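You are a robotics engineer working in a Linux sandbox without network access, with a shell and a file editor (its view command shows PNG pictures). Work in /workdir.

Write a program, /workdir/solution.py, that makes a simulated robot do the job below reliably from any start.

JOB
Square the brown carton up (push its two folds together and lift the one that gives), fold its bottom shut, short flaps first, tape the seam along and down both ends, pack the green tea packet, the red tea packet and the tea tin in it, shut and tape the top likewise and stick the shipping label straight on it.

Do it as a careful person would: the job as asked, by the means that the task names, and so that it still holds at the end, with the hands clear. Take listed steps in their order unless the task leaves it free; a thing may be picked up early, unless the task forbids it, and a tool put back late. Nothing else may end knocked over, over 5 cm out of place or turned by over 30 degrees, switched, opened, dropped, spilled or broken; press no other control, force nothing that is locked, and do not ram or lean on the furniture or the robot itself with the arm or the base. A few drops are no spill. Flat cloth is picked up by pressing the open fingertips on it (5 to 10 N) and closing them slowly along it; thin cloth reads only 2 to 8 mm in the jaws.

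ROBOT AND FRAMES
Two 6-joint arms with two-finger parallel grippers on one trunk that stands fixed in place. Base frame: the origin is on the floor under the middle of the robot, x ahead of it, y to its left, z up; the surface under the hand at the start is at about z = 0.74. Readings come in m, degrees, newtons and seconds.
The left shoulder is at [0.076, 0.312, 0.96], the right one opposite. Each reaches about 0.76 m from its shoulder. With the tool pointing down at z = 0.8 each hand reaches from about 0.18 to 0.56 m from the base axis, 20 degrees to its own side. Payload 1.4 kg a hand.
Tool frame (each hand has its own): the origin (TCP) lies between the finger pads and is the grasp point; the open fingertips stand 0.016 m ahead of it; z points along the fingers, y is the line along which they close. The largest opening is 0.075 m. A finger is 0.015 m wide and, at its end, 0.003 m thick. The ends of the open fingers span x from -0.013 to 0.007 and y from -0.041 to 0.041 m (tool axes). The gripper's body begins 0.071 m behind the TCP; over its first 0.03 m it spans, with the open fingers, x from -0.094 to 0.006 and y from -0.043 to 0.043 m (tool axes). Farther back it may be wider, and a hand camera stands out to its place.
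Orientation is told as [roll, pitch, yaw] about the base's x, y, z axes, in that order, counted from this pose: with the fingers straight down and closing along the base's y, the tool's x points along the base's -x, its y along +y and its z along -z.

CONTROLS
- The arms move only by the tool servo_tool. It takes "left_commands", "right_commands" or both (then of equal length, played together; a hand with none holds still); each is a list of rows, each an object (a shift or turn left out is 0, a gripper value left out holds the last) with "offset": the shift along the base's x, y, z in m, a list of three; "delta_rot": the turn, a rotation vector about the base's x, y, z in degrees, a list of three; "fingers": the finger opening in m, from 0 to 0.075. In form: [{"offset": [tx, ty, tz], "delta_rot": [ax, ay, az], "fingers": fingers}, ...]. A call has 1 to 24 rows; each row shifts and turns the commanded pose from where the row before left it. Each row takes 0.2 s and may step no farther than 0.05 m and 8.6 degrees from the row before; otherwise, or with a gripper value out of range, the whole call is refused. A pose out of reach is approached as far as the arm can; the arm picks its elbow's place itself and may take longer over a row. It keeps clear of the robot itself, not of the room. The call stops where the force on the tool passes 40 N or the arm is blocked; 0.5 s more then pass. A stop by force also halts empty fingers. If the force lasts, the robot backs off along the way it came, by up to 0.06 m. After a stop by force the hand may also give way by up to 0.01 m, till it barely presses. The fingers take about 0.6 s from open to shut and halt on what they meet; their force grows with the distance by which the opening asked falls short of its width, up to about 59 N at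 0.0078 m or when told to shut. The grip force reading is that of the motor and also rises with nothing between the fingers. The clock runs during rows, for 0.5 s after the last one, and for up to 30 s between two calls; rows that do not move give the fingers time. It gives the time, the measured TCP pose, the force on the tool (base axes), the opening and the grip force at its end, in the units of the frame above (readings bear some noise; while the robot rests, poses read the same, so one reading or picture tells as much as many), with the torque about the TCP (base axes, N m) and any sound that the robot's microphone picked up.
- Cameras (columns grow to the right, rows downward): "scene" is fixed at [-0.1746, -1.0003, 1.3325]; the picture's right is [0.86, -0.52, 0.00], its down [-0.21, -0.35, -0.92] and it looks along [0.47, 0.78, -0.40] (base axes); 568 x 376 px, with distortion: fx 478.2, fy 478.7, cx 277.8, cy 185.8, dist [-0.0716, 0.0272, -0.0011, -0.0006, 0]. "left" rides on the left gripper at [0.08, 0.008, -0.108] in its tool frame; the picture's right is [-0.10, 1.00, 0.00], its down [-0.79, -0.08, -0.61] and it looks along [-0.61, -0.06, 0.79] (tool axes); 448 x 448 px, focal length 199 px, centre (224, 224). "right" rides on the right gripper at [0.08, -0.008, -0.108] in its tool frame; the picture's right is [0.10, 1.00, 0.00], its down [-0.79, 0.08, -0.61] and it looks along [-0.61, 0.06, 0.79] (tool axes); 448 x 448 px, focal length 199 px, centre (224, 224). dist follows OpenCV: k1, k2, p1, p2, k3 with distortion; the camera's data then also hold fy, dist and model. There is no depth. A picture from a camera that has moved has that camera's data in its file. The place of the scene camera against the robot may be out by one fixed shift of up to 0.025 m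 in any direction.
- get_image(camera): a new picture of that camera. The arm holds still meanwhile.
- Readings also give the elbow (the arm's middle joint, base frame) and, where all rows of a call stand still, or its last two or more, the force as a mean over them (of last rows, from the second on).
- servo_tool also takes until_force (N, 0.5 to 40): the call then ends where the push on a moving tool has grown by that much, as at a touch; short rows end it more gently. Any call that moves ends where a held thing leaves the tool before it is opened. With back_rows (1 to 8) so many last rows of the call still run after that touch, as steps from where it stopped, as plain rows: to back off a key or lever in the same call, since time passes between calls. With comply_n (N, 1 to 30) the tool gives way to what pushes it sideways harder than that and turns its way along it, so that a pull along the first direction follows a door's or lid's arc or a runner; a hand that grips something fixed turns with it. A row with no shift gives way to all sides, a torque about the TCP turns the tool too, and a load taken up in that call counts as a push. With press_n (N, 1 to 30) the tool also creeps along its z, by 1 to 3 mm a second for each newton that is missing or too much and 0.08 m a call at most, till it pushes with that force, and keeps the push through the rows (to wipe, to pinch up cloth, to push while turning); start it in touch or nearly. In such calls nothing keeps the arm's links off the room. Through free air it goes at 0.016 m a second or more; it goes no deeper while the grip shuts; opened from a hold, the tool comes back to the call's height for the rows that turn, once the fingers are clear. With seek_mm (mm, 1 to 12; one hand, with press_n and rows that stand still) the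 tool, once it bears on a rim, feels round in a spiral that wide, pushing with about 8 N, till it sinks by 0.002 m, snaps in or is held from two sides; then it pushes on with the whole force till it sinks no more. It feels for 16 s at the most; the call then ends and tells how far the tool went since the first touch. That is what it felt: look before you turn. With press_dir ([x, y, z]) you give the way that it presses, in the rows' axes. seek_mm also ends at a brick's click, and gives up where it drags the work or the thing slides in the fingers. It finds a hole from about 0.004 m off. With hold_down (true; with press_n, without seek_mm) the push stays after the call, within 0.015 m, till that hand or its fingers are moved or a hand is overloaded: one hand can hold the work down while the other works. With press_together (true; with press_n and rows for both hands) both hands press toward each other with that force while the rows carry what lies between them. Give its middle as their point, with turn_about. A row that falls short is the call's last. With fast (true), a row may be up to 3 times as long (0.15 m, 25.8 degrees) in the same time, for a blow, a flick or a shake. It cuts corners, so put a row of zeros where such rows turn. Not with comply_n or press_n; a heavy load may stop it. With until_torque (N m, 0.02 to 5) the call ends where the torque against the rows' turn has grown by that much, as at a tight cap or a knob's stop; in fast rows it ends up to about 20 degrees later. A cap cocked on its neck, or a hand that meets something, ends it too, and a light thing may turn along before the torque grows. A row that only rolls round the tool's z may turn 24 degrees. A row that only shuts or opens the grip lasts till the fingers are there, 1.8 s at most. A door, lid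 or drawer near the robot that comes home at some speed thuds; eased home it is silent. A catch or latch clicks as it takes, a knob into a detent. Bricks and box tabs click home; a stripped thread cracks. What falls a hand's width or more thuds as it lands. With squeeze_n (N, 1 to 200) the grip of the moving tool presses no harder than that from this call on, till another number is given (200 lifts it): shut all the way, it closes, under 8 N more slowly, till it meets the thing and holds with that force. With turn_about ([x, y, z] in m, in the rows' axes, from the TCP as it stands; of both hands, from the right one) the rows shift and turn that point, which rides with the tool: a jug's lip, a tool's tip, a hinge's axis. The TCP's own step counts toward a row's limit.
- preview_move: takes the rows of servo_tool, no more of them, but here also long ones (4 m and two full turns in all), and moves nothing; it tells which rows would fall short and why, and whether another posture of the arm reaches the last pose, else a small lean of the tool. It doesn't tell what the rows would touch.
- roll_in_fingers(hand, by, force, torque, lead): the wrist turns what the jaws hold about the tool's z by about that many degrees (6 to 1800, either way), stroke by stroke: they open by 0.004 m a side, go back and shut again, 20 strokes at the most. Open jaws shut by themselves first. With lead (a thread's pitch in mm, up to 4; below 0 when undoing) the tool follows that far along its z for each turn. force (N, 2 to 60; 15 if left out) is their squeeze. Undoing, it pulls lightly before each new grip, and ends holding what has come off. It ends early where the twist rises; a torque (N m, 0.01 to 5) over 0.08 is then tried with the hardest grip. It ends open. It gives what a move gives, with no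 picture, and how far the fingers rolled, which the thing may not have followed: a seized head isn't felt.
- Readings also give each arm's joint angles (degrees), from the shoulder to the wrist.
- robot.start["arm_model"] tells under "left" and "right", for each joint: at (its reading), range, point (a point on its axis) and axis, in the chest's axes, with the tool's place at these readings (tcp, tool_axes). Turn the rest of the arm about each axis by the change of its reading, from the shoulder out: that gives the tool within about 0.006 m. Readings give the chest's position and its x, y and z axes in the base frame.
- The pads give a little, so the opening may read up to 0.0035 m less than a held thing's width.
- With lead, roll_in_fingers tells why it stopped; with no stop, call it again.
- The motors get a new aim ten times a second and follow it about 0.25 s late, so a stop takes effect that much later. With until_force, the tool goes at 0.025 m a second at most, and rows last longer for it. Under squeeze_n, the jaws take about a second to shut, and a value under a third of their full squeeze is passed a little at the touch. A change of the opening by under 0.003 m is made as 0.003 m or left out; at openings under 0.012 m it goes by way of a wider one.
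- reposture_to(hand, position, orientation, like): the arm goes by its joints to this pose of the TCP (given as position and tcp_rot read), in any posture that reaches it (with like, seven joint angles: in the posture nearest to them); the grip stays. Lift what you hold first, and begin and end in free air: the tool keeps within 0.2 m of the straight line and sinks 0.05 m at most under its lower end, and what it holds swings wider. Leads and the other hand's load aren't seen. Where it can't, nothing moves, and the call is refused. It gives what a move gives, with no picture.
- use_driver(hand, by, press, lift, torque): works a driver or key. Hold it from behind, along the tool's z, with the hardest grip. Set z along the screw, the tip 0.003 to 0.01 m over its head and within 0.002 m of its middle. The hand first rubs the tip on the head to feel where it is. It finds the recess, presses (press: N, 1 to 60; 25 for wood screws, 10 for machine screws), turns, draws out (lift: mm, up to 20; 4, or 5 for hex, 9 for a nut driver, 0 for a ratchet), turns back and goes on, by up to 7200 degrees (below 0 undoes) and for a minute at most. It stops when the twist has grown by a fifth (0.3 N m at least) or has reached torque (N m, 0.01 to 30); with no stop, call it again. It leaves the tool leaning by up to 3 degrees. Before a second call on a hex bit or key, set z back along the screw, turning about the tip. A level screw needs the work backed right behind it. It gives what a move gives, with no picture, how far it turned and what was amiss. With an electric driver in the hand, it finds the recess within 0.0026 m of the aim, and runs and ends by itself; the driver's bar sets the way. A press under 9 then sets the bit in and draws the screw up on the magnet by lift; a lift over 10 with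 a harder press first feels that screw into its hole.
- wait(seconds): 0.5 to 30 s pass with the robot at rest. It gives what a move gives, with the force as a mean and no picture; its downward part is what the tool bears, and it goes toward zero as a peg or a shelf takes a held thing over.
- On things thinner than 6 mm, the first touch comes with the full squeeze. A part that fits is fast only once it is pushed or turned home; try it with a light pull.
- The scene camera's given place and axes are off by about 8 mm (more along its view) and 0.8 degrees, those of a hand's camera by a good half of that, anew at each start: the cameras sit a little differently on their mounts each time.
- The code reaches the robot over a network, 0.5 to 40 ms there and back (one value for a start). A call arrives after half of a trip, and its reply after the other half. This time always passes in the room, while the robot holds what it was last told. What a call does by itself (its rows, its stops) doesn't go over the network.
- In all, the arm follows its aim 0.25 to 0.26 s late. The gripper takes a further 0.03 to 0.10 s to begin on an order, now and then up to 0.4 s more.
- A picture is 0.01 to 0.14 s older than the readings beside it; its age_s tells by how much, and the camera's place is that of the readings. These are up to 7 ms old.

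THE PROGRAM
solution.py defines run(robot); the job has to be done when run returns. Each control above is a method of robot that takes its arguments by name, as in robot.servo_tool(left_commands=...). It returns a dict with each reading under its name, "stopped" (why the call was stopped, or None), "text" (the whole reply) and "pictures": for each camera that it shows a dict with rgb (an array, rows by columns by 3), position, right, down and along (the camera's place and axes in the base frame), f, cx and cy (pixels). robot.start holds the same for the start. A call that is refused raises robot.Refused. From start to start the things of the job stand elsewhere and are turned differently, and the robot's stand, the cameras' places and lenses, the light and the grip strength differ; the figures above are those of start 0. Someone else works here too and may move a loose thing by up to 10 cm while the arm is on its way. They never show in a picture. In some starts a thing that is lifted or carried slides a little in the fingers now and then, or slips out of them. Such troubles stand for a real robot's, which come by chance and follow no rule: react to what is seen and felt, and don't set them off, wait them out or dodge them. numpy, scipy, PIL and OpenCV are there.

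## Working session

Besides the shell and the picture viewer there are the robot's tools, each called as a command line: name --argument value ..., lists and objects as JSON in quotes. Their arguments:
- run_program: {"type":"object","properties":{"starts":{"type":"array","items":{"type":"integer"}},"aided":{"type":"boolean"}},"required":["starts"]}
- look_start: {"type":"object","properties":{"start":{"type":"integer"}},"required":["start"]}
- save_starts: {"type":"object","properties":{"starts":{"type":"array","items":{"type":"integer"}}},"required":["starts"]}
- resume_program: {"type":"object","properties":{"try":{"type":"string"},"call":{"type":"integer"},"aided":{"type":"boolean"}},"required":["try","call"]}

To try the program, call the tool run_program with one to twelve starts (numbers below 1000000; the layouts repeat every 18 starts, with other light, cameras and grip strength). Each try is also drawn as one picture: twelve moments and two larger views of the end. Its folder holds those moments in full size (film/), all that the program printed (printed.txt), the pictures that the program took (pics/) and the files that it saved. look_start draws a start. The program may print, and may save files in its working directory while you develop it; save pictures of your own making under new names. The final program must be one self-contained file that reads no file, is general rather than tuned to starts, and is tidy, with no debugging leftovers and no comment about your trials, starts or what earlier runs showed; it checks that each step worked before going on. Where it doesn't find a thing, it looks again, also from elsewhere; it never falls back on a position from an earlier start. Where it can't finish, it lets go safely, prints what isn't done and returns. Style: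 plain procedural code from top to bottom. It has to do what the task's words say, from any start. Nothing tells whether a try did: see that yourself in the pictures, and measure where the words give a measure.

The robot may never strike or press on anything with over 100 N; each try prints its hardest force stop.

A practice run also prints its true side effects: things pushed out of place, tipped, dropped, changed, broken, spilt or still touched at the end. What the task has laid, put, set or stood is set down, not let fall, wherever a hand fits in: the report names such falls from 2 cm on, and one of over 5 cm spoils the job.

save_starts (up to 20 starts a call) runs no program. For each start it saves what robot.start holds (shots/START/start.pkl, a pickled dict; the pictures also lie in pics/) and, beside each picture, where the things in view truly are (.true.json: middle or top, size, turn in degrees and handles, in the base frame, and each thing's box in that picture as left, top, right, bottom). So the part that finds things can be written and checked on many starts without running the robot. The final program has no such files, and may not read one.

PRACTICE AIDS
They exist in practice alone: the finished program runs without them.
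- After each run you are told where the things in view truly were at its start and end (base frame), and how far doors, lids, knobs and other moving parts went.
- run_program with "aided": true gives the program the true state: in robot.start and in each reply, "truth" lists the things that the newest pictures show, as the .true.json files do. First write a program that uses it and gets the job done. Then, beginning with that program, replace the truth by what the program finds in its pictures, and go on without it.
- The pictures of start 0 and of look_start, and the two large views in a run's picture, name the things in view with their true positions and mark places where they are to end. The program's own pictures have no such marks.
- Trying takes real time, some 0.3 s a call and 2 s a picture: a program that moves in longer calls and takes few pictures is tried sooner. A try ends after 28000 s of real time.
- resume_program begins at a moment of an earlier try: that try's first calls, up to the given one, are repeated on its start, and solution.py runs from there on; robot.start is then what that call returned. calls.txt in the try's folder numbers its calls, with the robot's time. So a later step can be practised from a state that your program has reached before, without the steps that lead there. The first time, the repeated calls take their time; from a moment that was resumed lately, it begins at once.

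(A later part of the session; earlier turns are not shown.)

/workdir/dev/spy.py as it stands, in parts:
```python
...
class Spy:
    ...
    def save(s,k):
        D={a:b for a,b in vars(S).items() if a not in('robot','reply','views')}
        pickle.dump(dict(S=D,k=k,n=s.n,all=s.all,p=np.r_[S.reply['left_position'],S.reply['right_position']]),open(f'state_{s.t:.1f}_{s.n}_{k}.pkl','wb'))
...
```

View /workdir/runs/084_start147/film.png

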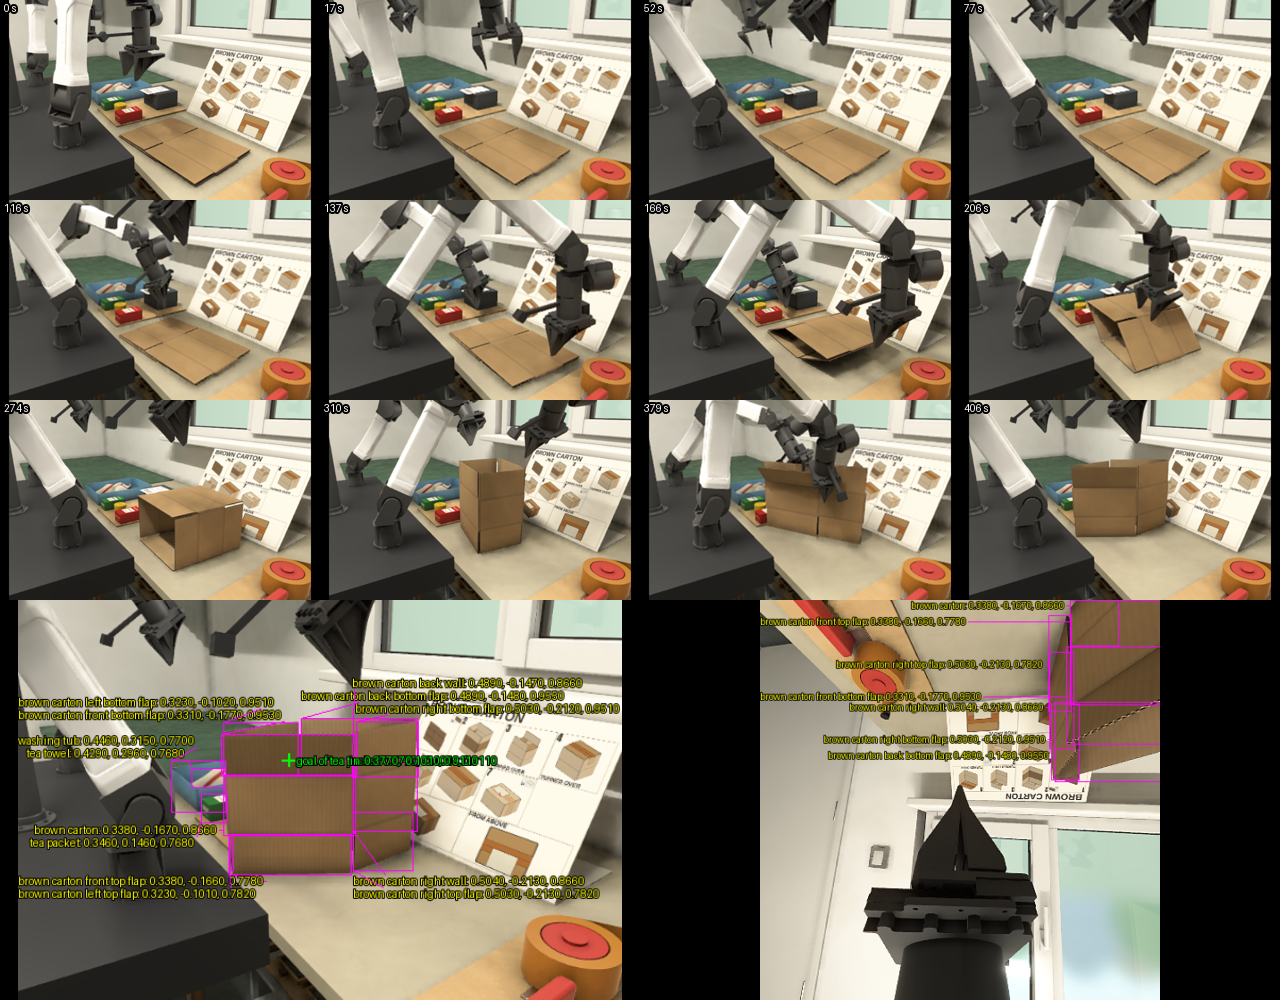

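```bash
cd /workdir; cmp solution.py dev/main_084.py && echo same; ls -d */084* 084* 2>/dev/null | head -20; ls; wc solution.py
```

```text
same
runs/084_start144
runs/084_start147
runs/084_start148
runs/084_start149
runs/084_start151
runs/084_start152
runs/084_start153
runs/084_start154
runs/084_start155
runs/084_start157
runs/084_start158
runs/084_start160
dev
pics
runs
shots
solution.py
src
src_080
src_084
start0
  2236  14133 109498 solution.py
```

```bash
cd /workdir; ls runs/084_start149 runs/084_start149/film; python - <<'E'
from PIL import Image
import glob
S=[144,149,151,152,153,154,155,157,158,160]
for g,(a,b) in enumerate([(0,3),(3,6),(6,8),(8,10)]):
    ims=[Image.open(f'runs/084_start{s}/film.png').convert('RGB') for s in S[a:b]]
    W=ims[0].width
    out=Image.new('RGB',(W,400*len(ims)))
    for i,im in enumerate(ims): out.paste(im.crop((0,im.height-400,W,im.height)),(0,400*i))
    out.save(f'/tmp/end{g}.png'); print(out.size)
E
for s in 144 149 151 152 153 154 155 157 158 160; do echo == $s; cat runs/084_start$s/printed.txt | tail -8; done
```

```text
runs/084_start149:
calls.txt
film
film.png
pics
printed.txt
solution.py

runs/084_start149/film:
00_0s.png
01_226s.png
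02_577s.png
03_819s.png
04_899s.png
05_1006s.png
06_1083s.png
07_1212s.png
08_1243s.png
09_1364s.png
10_1412s.png
11_1494s.png
(1280, 1200)
(1280, 1200)
(1280, 800)
(1280, 800)
== 144
Could not turn its bottom up: the carton slipped from between the hands.
== 149
Could not push the carton's folds together: the carton stays flat.
Could not push the carton's folds together: the carton stays flat.
== 151
== 152
Could not tape the top: the tape does not run in one piece from the near end.
Could not lay the tape gun as it was: the arm was stopped: a row fell short.
== 153
Could not pack the red tea packet: something is in the right hand's way.
== 154
== 155
== 157
== 158
Could not pack the red tea packet: something is in the right hand's way.
== 160
```

View /tmp/end0.png

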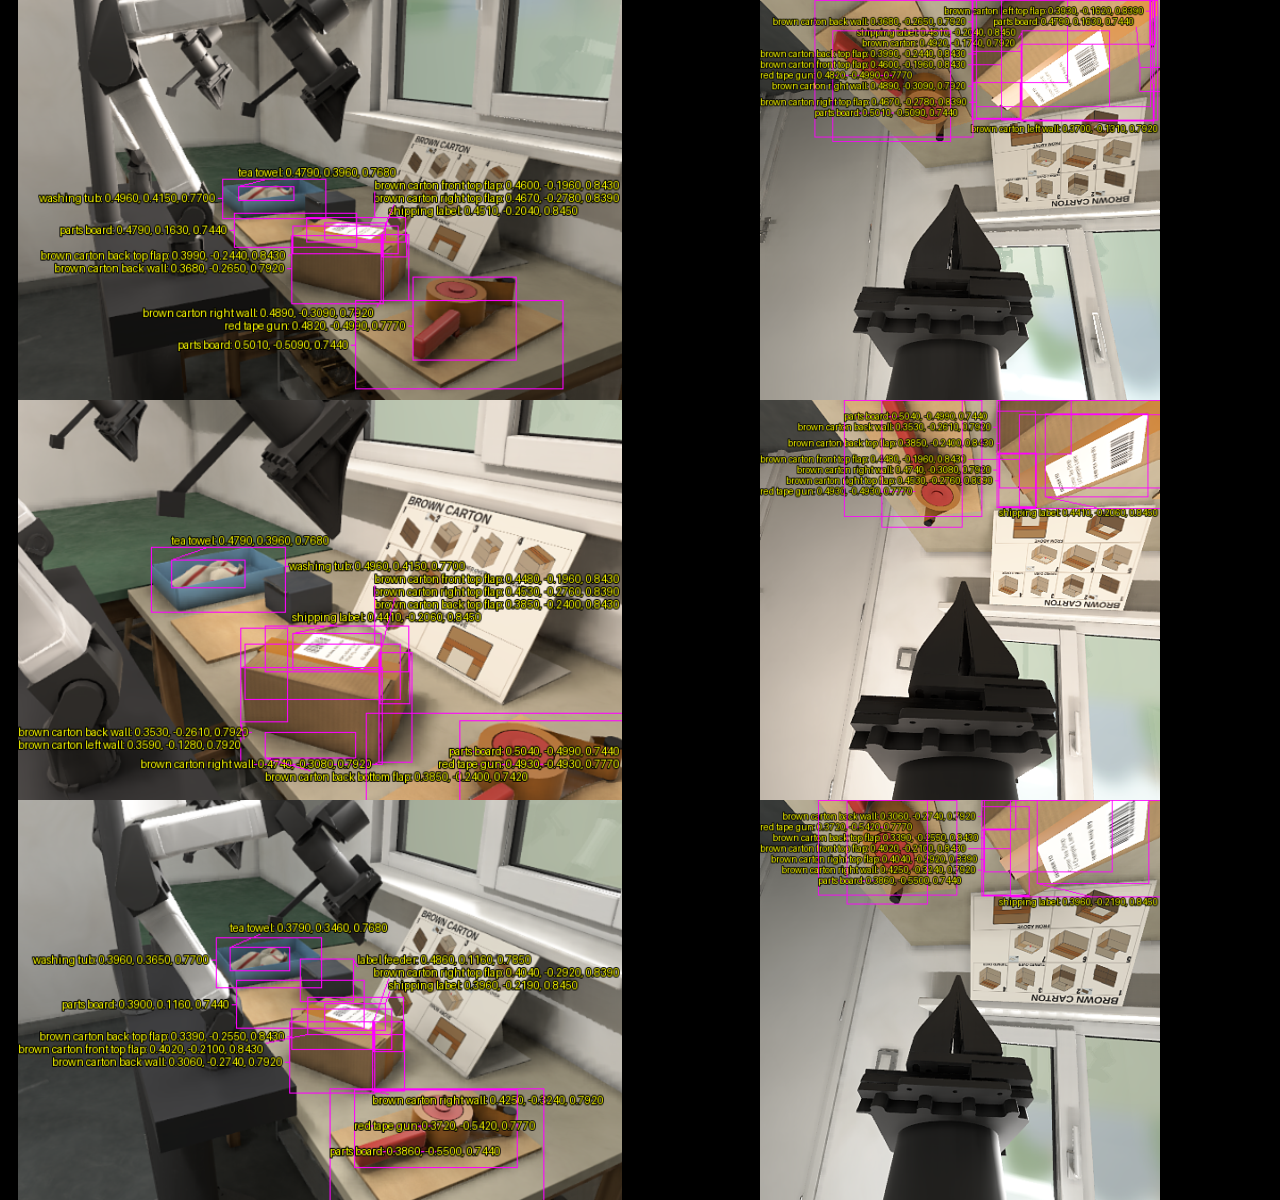

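View /tmp/end1.png

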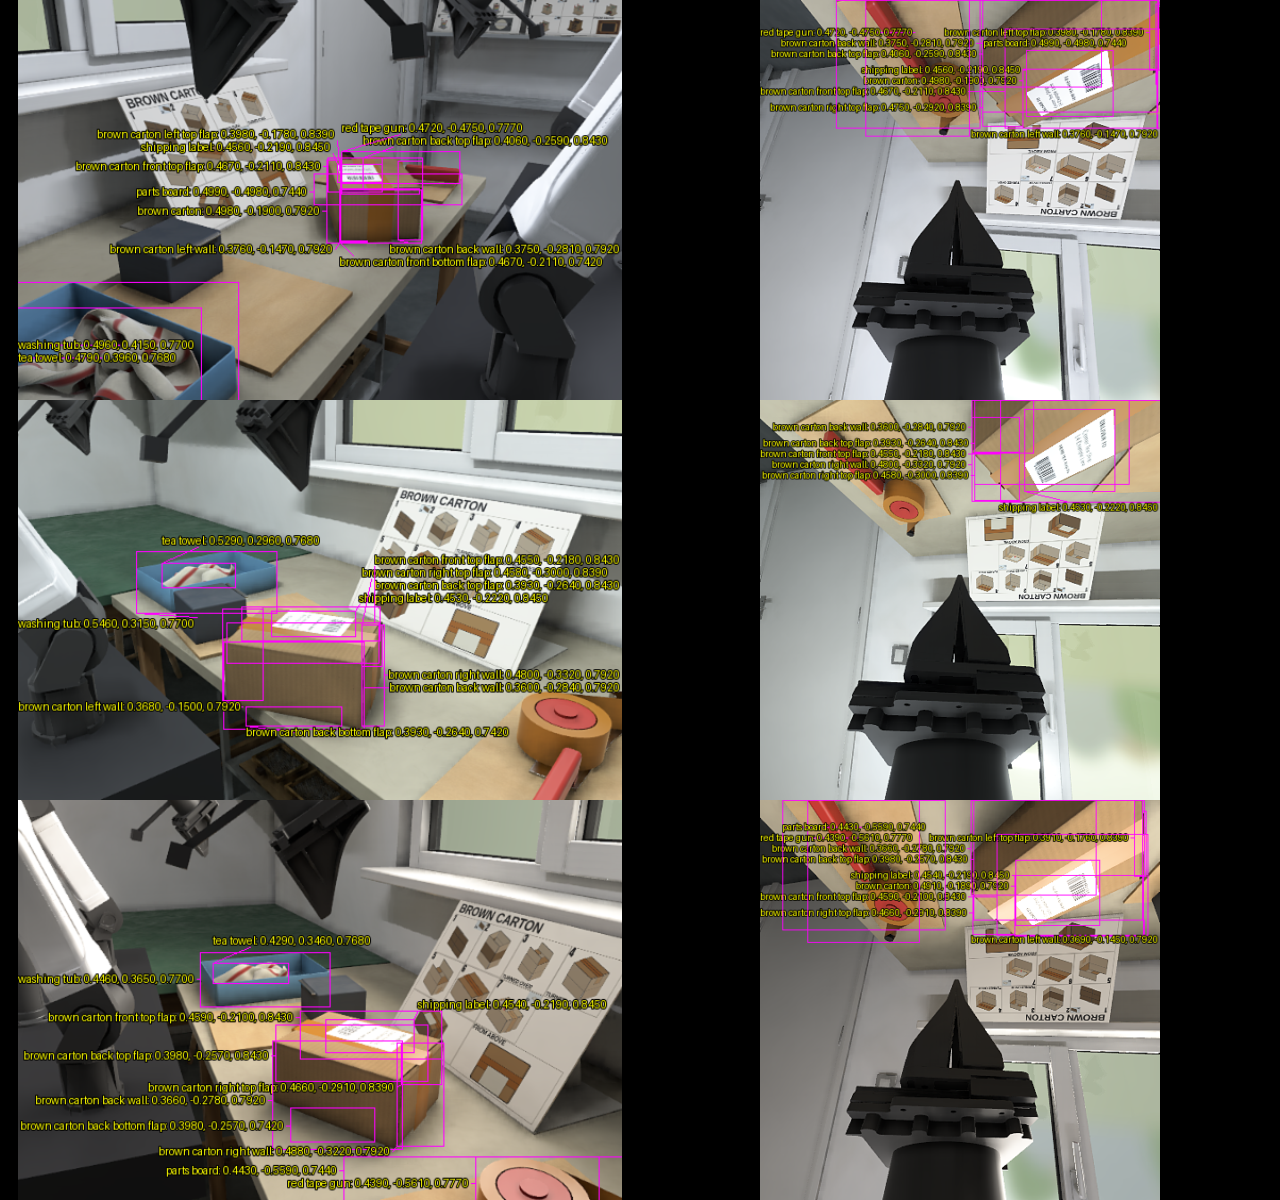

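View /tmp/end2.png

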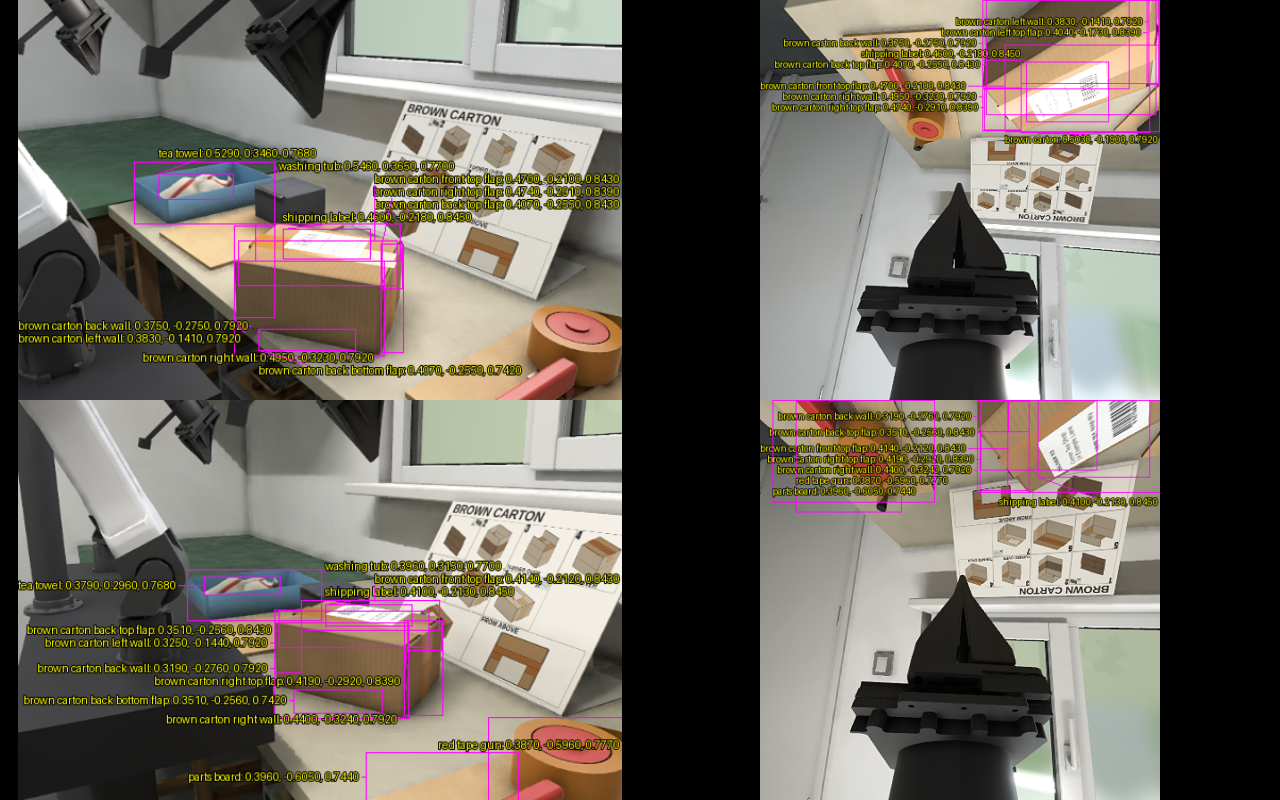

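View /tmp/end3.png

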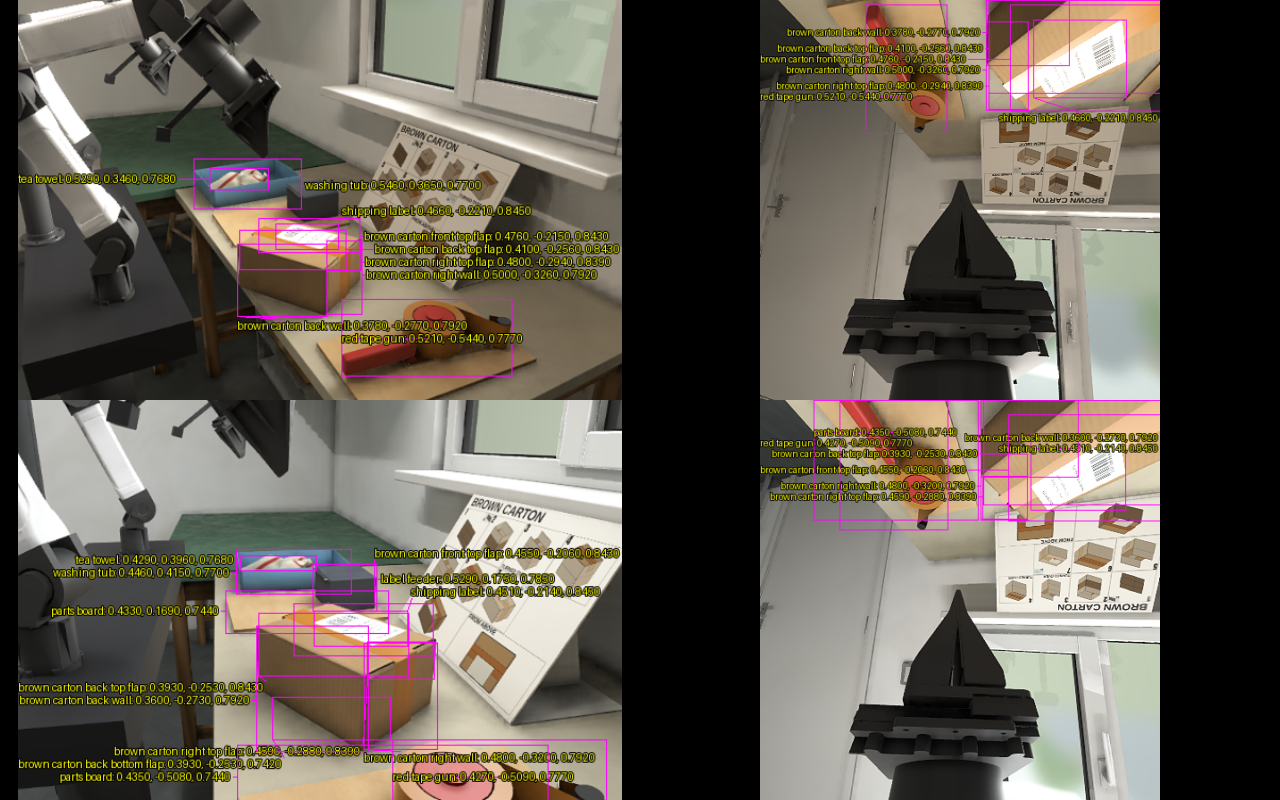

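```bash
cd /workdir; cat src/9_run.py; cat src/8a_tape.py
```

```text
# ---------------------------------------------------------------- the job

STEPS = [("find the things", survey),
         ("push the carton's folds together", open_a_little),
         ("square the carton up", square_up),
         ("turn its bottom up", lambda: turn_over(180, S.spot, 90)),
         ("fold the short bottom flaps", fold_short_flaps),
         ("fold the long bottom flaps", fold_long_flaps),
         ("tape the bottom", seal),
         ("turn the carton upright", lambda: turn_over(360, S.packing_spot, PACKING_YAW)),
         *[(f"pack the {name}", lambda name=name: pack(name)) for name in ITEMS],
         ("fold the short top flaps", fold_short_flaps),
         ("fold the long top flaps", fold_long_flaps),
         ("tape the top", seal),
         ("lay the tape gun as it was", lay_gun_as_it_was),
         ("stick the label on", stick_label),
         ("draw the hands back", lambda: [park(hand) for hand in SIDES])]


def do(name, step):
    """Tries a step up to three times. Tells whether it worked."""
    for S.attempt in range(3):
        try:
            step()
            return True
        except (Trouble, S.robot.Refused) as trouble:
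            print(f"Could not {name}: {trouble}.")
            back_off()
    return False


def run(robot):
    begin(robot)
    for k, (name, step) in enumerate(STEPS):
        if not do(name, step):
            for hand, thing in list(S.carried.items()):
                do(f"put the {thing} back", lambda: hand in S.carried and set_down(hand, S.taken_from[thing]))
            do(*STEPS[-1])
            print("Not done:", "; ".join(name for name, _ in STEPS[k:]))
            return
# ---------------------------------------------------------------- taking and setting down

def gripping(tip, axes):
    """The tool of a hand whose fingertips and axes are these, in the axes of the thing it holds."""
    return FINGERTIP - axes.T @ tip, axes.T


def over(state, rise=0, opening=None, press=0):
    return Aim(state[:3] + rise * Z, axes_of(state), -press * Z, opening)


def hold(hand, name, squeeze, sag=0):
    """Shuts the fingers on a thing, whose axes are the hand's working axes."""
    grip(hand, 0, squeeze_n=squeeze)
    gap = grip(hand, 0)
    if not (0.034 < gap < 0.056 if "packet" in name else abs(gap - GRIPPED[name]) < 0.005):
        grip(hand, min(max(gap, GRIPPED[name]) + 0.022, OPEN), squeeze_n=200)
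        raise Trouble(f"the fingers missed the {name}")
    point, frame = S.tool[hand]
    rims = outline(SHAPES[name])[0][::5]
    rims[:, 2] -= sag * (rims[:, 0] - rims[:, 0].min())
    S.carried[hand], S.load[hand] = name, np.c_[point + rims @ frame.T, np.full(len(rims), 0.004)]
    S.opening[hand] = gap
    S.taken_from.setdefault(name, S.things[name].copy())


def let_go(hand, opening, state):
    del S.taken_from[S.carried[hand]]
    S.things[S.carried[hand]] = state * [1, 1, 1, 0, 0, 1]
    forget_load(hand)
    grip(hand, opening, squeeze_n=200)


def take(hand, name, tool, leeway, squeeze, yaw=0, goals=(), aside=np.zeros(6)):
    """Grips a thing from above, or from above a place aside of it, so that it can be set down at the goals.

    With a yaw it takes a thing that looks the same when turned by that much."""
    def plan():
        state, opening = S.things[name] + yaw * np.eye(6)[YAW], min(GRIPPED[name] + 0.035, 0.07)
        return ([{hand: over(state + aside * (rise > 0), rise, opening)} for rise in (0.1, 0.04, 0)]
                + [{hand: over(goal, rise)} for goal in goals for rise in (0.07, 0)])

    _, near, down, *_ = approach(plan, {hand: leeway}, name, {hand: tool})
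    move(near)
    settle(hand)
    creep(hand, down[hand])
    hold(hand, name, squeeze)


def set_down(hand, state):
    """Sets what a hand carries down in this state, and lifts the open hand off it."""
    name = S.carried[hand]
    board = "gun board" if name == "tape gun" else "tea board"
    _, near, down = approach(lambda: [{hand: over(state, rise)} for rise in (0.09, 0.03, 0)], {hand: []}, board, within=0.01)
    move(near, step=0.012)
    settle(hand)
    creep(hand, down[hand]._replace(force=-2.5 * Z), 0.016, 0.018)
    let_go(hand, min(GRIPPED[name] + 0.035, 0.068), state)
    move({hand: shifted(hand, 0.09 * Z)})


# ---------------------------------------------------------------- taping

HANDLE = np.array([-0.185, 0.036, -0.0205])
TO_SHIFT = gripping(HANDLE, pointing(25, 0, 0))
TO_TAPE = gripping(HANDLE, pointing(22, 0, 180))
TAPING_YAW = 122


def gun_change(angle, pull):
    """The change of the tape gun's state when it is turned about its middle and pulled toward the arm."""
    state = S.things["tape gun"]
    middle = axes_of(state) @ [-0.12, 0.048, 0]
    return np.r_[middle - turn(angle * Z) @ middle + pull * unit((FEET["right"] - state[:3] - middle) * [1, 1, 0]), 0, 0, angle]


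def shift_gun(change):
    take("right", "tape gun", TO_SHIFT, [8 * Y], 200, goals=[S.things["tape gun"] + change])
    start = S.things["tape gun"].copy()
    move(*[dict(right=over(start + share * change, 0.012)) for share in (0, 0.25, 0.5, 0.75, 1)], step=0.008)
    move(dict(right=over(start + change, press=2)), step=0.005)
    S.gun_shift += start + change - S.taken_from["tape gun"]
    let_go("right", 0.056, start + change)
    move(dict(right=shifted("right", 0.07 * Z)))


def fetch_gun():
    """Takes the tape gun. Where the wrist can't turn far enough for that, it shifts the gun first."""
    def cost(angle, pull):
        moments = [dict(right=over(S.things["tape gun"] + gun_change(angle, pull), rise, 0.056)) for rise in (0, 0.1)]
        tools = [TO_TAPE, TO_SHIFT] if angle or pull else [TO_TAPE]
        return max(adapt(moments, {"right": []}, {"right": tool}, ["tape gun"])[0] for tool in tools) + angle / 20 + 30 * pull

    for _ in range(3):
        look("tape gun", within=0.008)
        best = min(((angle, pull) for angle in range(0, 75, 5) for pull in (0, 0.03, 0.06, 0.09)), key=lambda choice: cost(*choice))
        if cost(0, 0) < cost(*best) + 6:
            take("right", "tape gun", TO_TAPE, [2 * Y], 200)
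            move(dict(right=shifted("right", 0.1 * Z)), step=0.012)
            return
        shift_gun(gun_change(*best))
    raise Trouble("the tape gun can't be taken")


def lay_gun_as_it_was():
    if np.abs(S.gun_shift).max() > 0.01:
        shift_gun(-S.gun_shift)
        look("tape gun")


def rolling(place, height, tilt, push=0, press=0):
    """The gun's roller is in the seam's plane, so far along and above the carton's middle."""
    centre, along, across = carton_axes()
    axes = np.array([swing(-along, -Z, tilt), swing(Z, -along, tilt), -across]).T
    return Aim(centre + place * along + height * Z, axes, push * along - press * Z)


def straddling(rise, press=0):
    """Each finger of the open left hand holds a long flap down."""
    centre, along, _ = carton_axes()
    return Aim(centre + 0.056 * along + (0.054 + rise) * Z, pointing(45, heading(-along), 0), -press * Z, OPEN)


def pinning(rise, press=0):
    """The shut left fingertips hold the carton down beside the tape's way."""
    centre, along, across = carton_axes()
    return Aim(centre + 0.06 * along + 0.056 * across + (0.054 + rise) * Z, pointing(58, heading(along) + 131, -125), -press * Z, 0)


# The roller's way: place, height, the gun's tilt, the push along the carton and the push down.
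UP_THE_END = [(-0.12, 0, 85, 2), (-0.12, 0, 85, 5), (-0.12, 0.02, 85, 5.5), (-0.12, 0.04, 85, 4.5)]
FIRST_HALF = [(-0.12, 0.054, 82, 2), (-0.118, 0.064, 85), (-0.105, 0.064, 82, 0, 3)] + [(place, 0.064, 75, 0, 7) for place in (-0.08, -0.05, -0.02)]
SECOND_HALF = [(0.01, 0.064, 65, 0, 7), (0.04, 0.064, 55, 0, 7), (0.07, 0.064, 45, 0, 7), (0.095, 0.064, 40, 0, 7),
               (0.106, 0.064, 37, 0, 3), (0.117, 0.06, 35)]
OVER_THE_EDGE = (0.122, 0.045, 35)
DOWN_THE_END = [(0.118, 0.042, 35, -2.5), (0.118, 0.033, 34, -4.5), (0.118, 0.02, 32, -4.5), (0.118, 0.01, 31, -4.5)]
CUTTING = [(0.118, 0.003, tilt, -4) for tilt in (31, 39, 47, 54, 59)]
AWAY = [(0.14, 0.003, 59), (0.175, 0.025, 58), (0.18, 0.06, 58), (0.18, 0.11, 58)]


def roll_tape(way, bearing):
    """Leads the roller through these stages. Gives what was heard meanwhile."""
    S.heard = ""
    for stage in way:
        move(dict(right=rolling(*stage)), step=0.007)
        trim(["right"], 0.7, bearing)
    return S.heard


def feel_end_wall(leeway):
    """Notes the carton where the roller feels its end. Tells whether that is about where it was expected."""
    along = carton_axes()[1]
    off = (where("right")[0] - S.aim["right"].point) @ along
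    S.things["carton"][:3] += along * (off - np.clip(off, -leeway, leeway))
    return abs(off) < leeway + 0.003


def roll_over_edge():
    """Leads the roller on till it sinks beyond the carton's far edge."""
    for _ in range(8):
        move(dict(right=rolling(*OVER_THE_EDGE)), step=0.007)
        if where("right")[0][2] < S.aim["right"].point[2] + 0.006:
            return
        S.things["carton"][:3] += 0.006 * carton_axes()[1]
    raise Trouble("the roller does not find the carton's far end")


def tape_seam():
    """Holds the long flaps down and runs the tape up one end, along the seam and down the other end."""
    def first_plan():
        shut = with_flaps(upper_flaps(), 90)
        return ([dict(right=rolling(-0.2, 0.12, 60), left=straddling(0.1))]
                + [dict(right=rolling(*stage), left=straddling(0), carton=shut) for stage in (UP_THE_END[0], FIRST_HALF[-1])])

    approach(first_plan, {"right": [], "left": [5 * X, 12 * Y, 8 * Z]})
    along = carton_axes()[1]
    move(dict(left=straddling(0.05)))
    settle("left")
    for rise, press in ((0.02, 4), (0, 8), (0, 13 if S.things["carton"][ROLL] == 180 else 15)):
        move(dict(left=straddling(rise, press)), step=0.01)
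        trim(["left"], 0.7, Z)
    S.things["carton"][upper_flaps()] = 90

    move(dict(right=rolling(-0.2, 0.05, 80)), dict(right=rolling(-0.15, 0, 85)), step=0.015)
    settle("right")
    near_end = roll_tape(UP_THE_END, along)
    feel_end_wall(0.012)
    seam = roll_tape(FIRST_HALF[:1], along) + roll_tape(FIRST_HALF[1:], Z)
    if "rip" not in near_end + seam:
        raise Trouble("the tape did not take")

    move(dict(left=straddling(0.02)), dict(left=shifted("left", 0.02 * along + 0.06 * Z, opening=0)), step=0.012)
    way = (SECOND_HALF + DOWN_THE_END + CUTTING)[::2] + AWAY
    turn_hands([dict(left=pinning(0.05))] + [dict(left=pinning(0), right=rolling(*stage)) for stage in way], {"left": ANY_WAY, "right": []})
    travel(dict(left=pinning(0.05)))
    move(dict(left=pinning(0.02)))
    settle("left")
    move(dict(left=pinning(0.003)), dict(left=pinning(0.002, 13 if S.things["carton"][ROLL] == 180 else 8)), step=0.01)
    seam += roll_tape(SECOND_HALF, Z)
    roll_over_edge()
    far_end = roll_tape(DOWN_THE_END[:1], along)
    for _ in range(4):
        far_end += roll_tape(DOWN_THE_END[1:2], along)
        if feel_end_wall(0.004):
            break
    far_end += roll_tape(DOWN_THE_END[2:], along)
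    for stage in CUTTING:
        if "snap" not in far_end:
            far_end += roll_tape([stage], along)
    move(*[dict(right=rolling(*stage)) for stage in AWAY], step=0.008)
    if "snap" not in far_end + S.heard:
        raise Trouble("the tape was not cut")
    S.taped = "rip" in near_end and "snap" not in near_end + seam
    move(dict(left=shifted("left", 0.008 * Z)), step=0.012)
    withdraw(["left"], 0.06)
    park("left")
    if not S.taped:
        raise Trouble("the tape does not run in one piece from the near end")


def taped_share(points, aside):
    """The share of the points that differ in colour from the card beside them, in the picture that shows it best."""
    shares = []
    for view in S.views:
        depth = cv2.cvtColor(cv2.blur(view.rgb.astype(np.float32), (3, 3)), cv2.COLOR_RGB2HSV)[..., 1]
        for shift in (aside, -aside):
            sight = in_sight(view, points, all_solids()) & in_sight(view, points + shift, all_solids())
            contrast = np.abs(pixel(depth, project(view, points)) - pixel(depth, project(view, points + shift)))
            if sight.sum() > 4:
                shares.append(np.mean(contrast[sight] > 0.08))
    return max(shares, default=1)


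def check_seam():
    """Looks whether the tape lies on both long flaps and down the far end."""
    centre, along, across = carton_axes()
    face("right", centre + 0.04 * Z, 0.3)
    face("left", centre + 0.07 * along + 0.04 * Z, 0.3, slant=along + Z)
    look("carton")
    centre, along, across = carton_axes()
    steps = np.linspace(-1, 1, 9)[:, None]
    stretches = [centre + 0.09 * steps * along + side * 0.007 * across + 0.055 * Z for side in (-1, 1)]
    stretches.append(centre + 0.11 * along + (0.03 + 0.01 * steps) * Z)
    if min(taped_share(points, 0.05 * across) for points in stretches) < 0.5:
        raise Trouble("a stretch of the seam or its end is bare")


def return_gun():
    if "tape gun" in S.taken_from:
        if "right" not in S.carried:
            fetch_gun()
        set_down("right", S.taken_from["tape gun"])


def seal():
    if S.attempt:
        look("carton", flaps=upper_flaps()[:2])
    if not S.taped:
        return_gun()
        bring(S.taping_spot, TAPING_YAW)
        fetch_gun()
        tape_seam()
    return_gun()
    S.taped = False
    check_seam()
```

```bash
cd /workdir; cat runs/084_start148/printed.txt; cat runs/084_start147/printed.txt; wc -l runs/084_start148/calls.txt; tail -60 runs/084_start148/calls.txt | cut -c1-220
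```

```text
Could not pack the tea tin: something is in the right hand's way.
Could not tape the top: the carton does not go to its place.
Could not lay the tape gun as it was: something is in the right hand's way.
Could not lay the tape gun as it was: something is in the right hand's way.
Could not lay the tape gun as it was: the right hand cannot reach.
Not done: lay the tape gun as it was; stick the label on; draw the hands back
Could not turn its bottom up: the carton slipped from between the hands.
Could not fold the short bottom flaps: a flap stands up again.
Could not fold the short bottom flaps: the left hand cannot reach.
Could not fold the short bottom flaps: the left hand cannot reach.
Not done: fold the short bottom flaps; fold the long bottom flaps; tape the bottom; turn the carton upright; pack the green tea packet; pack the red tea packet; pack the tea tin; fold the short top flaps; fold the long top flaps; tape the top; lay the tape gun as it was; stick the label on; draw the hands back
1039 runs/084_start148/calls.txt
980 1442.5 s servo_tool
981 1443.9 s servo_tool
982 1449.5 s servo_tool
983 1454.8 s servo_tool
984 1456.0 s servo_tool
985 1457.0 s wait
986 1457.0 s get_image
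987 1457.0 s get_image
988 1459.5 s servo_tool
989 1460.4 s servo_tool
990 1461.2 s servo_tool
991 1461.9 s servo_tool
992 1462.8 s servo_tool
993 1463.8 s servo_tool
994 1465.3 s servo_tool
995 1466.6 s servo_tool
996 1468.8 s servo_tool
997 1473.2 s servo_tool
998 1474.3 s wait
999 1474.3 s get_image
1000 1474.3 s get_image
1001 1474.4 s get_image
1002 1481.0 s servo_tool
1003 1484.3 s servo_tool
1004 1485.3 s wait
1005 1485.4 s get_image
1006 1485.4 s get_image
1007 1485.5 s get_image
1008 1488.1 s servo_tool
1009 1489.2 s wait
1010 1489.2 s get_image
1011 1489.2 s get_image
1012 1489.2 s get_image
1013 1491.2 s servo_tool
1014 1491.9 s servo_tool
1015 1492.8 s servo_tool
1016 1493.8 s servo_tool
1017 1494.7 s servo_tool
1018 1495.7 s servo_tool
1019 1497.2 s servo_tool
1020 1498.7 s servo_tool
1021 1500.2 s servo_tool
1022 1501.2 s wait
1023 1501.3 s get_image
1024 1501.3 s get_image
1025 1501.3 s get_image
1026 1503.5 s servo_tool
1027 1504.3 s servo_tool
1028 1505.2 s servo_tool
1029 1506.1 s servo_tool
1030 1507.1 s servo_tool
1031 1508.6 s servo_tool
1032 1510.2 s servo_tool
1033 1511.7 s servo_tool
1034 1512.7 s wait
1035 1512.7 s get_image
1036 1512.8 s get_image
1037 1512.8 s get_image
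1038 1518.6 s servo_tool
1039 1523.0 s servo_tool
```

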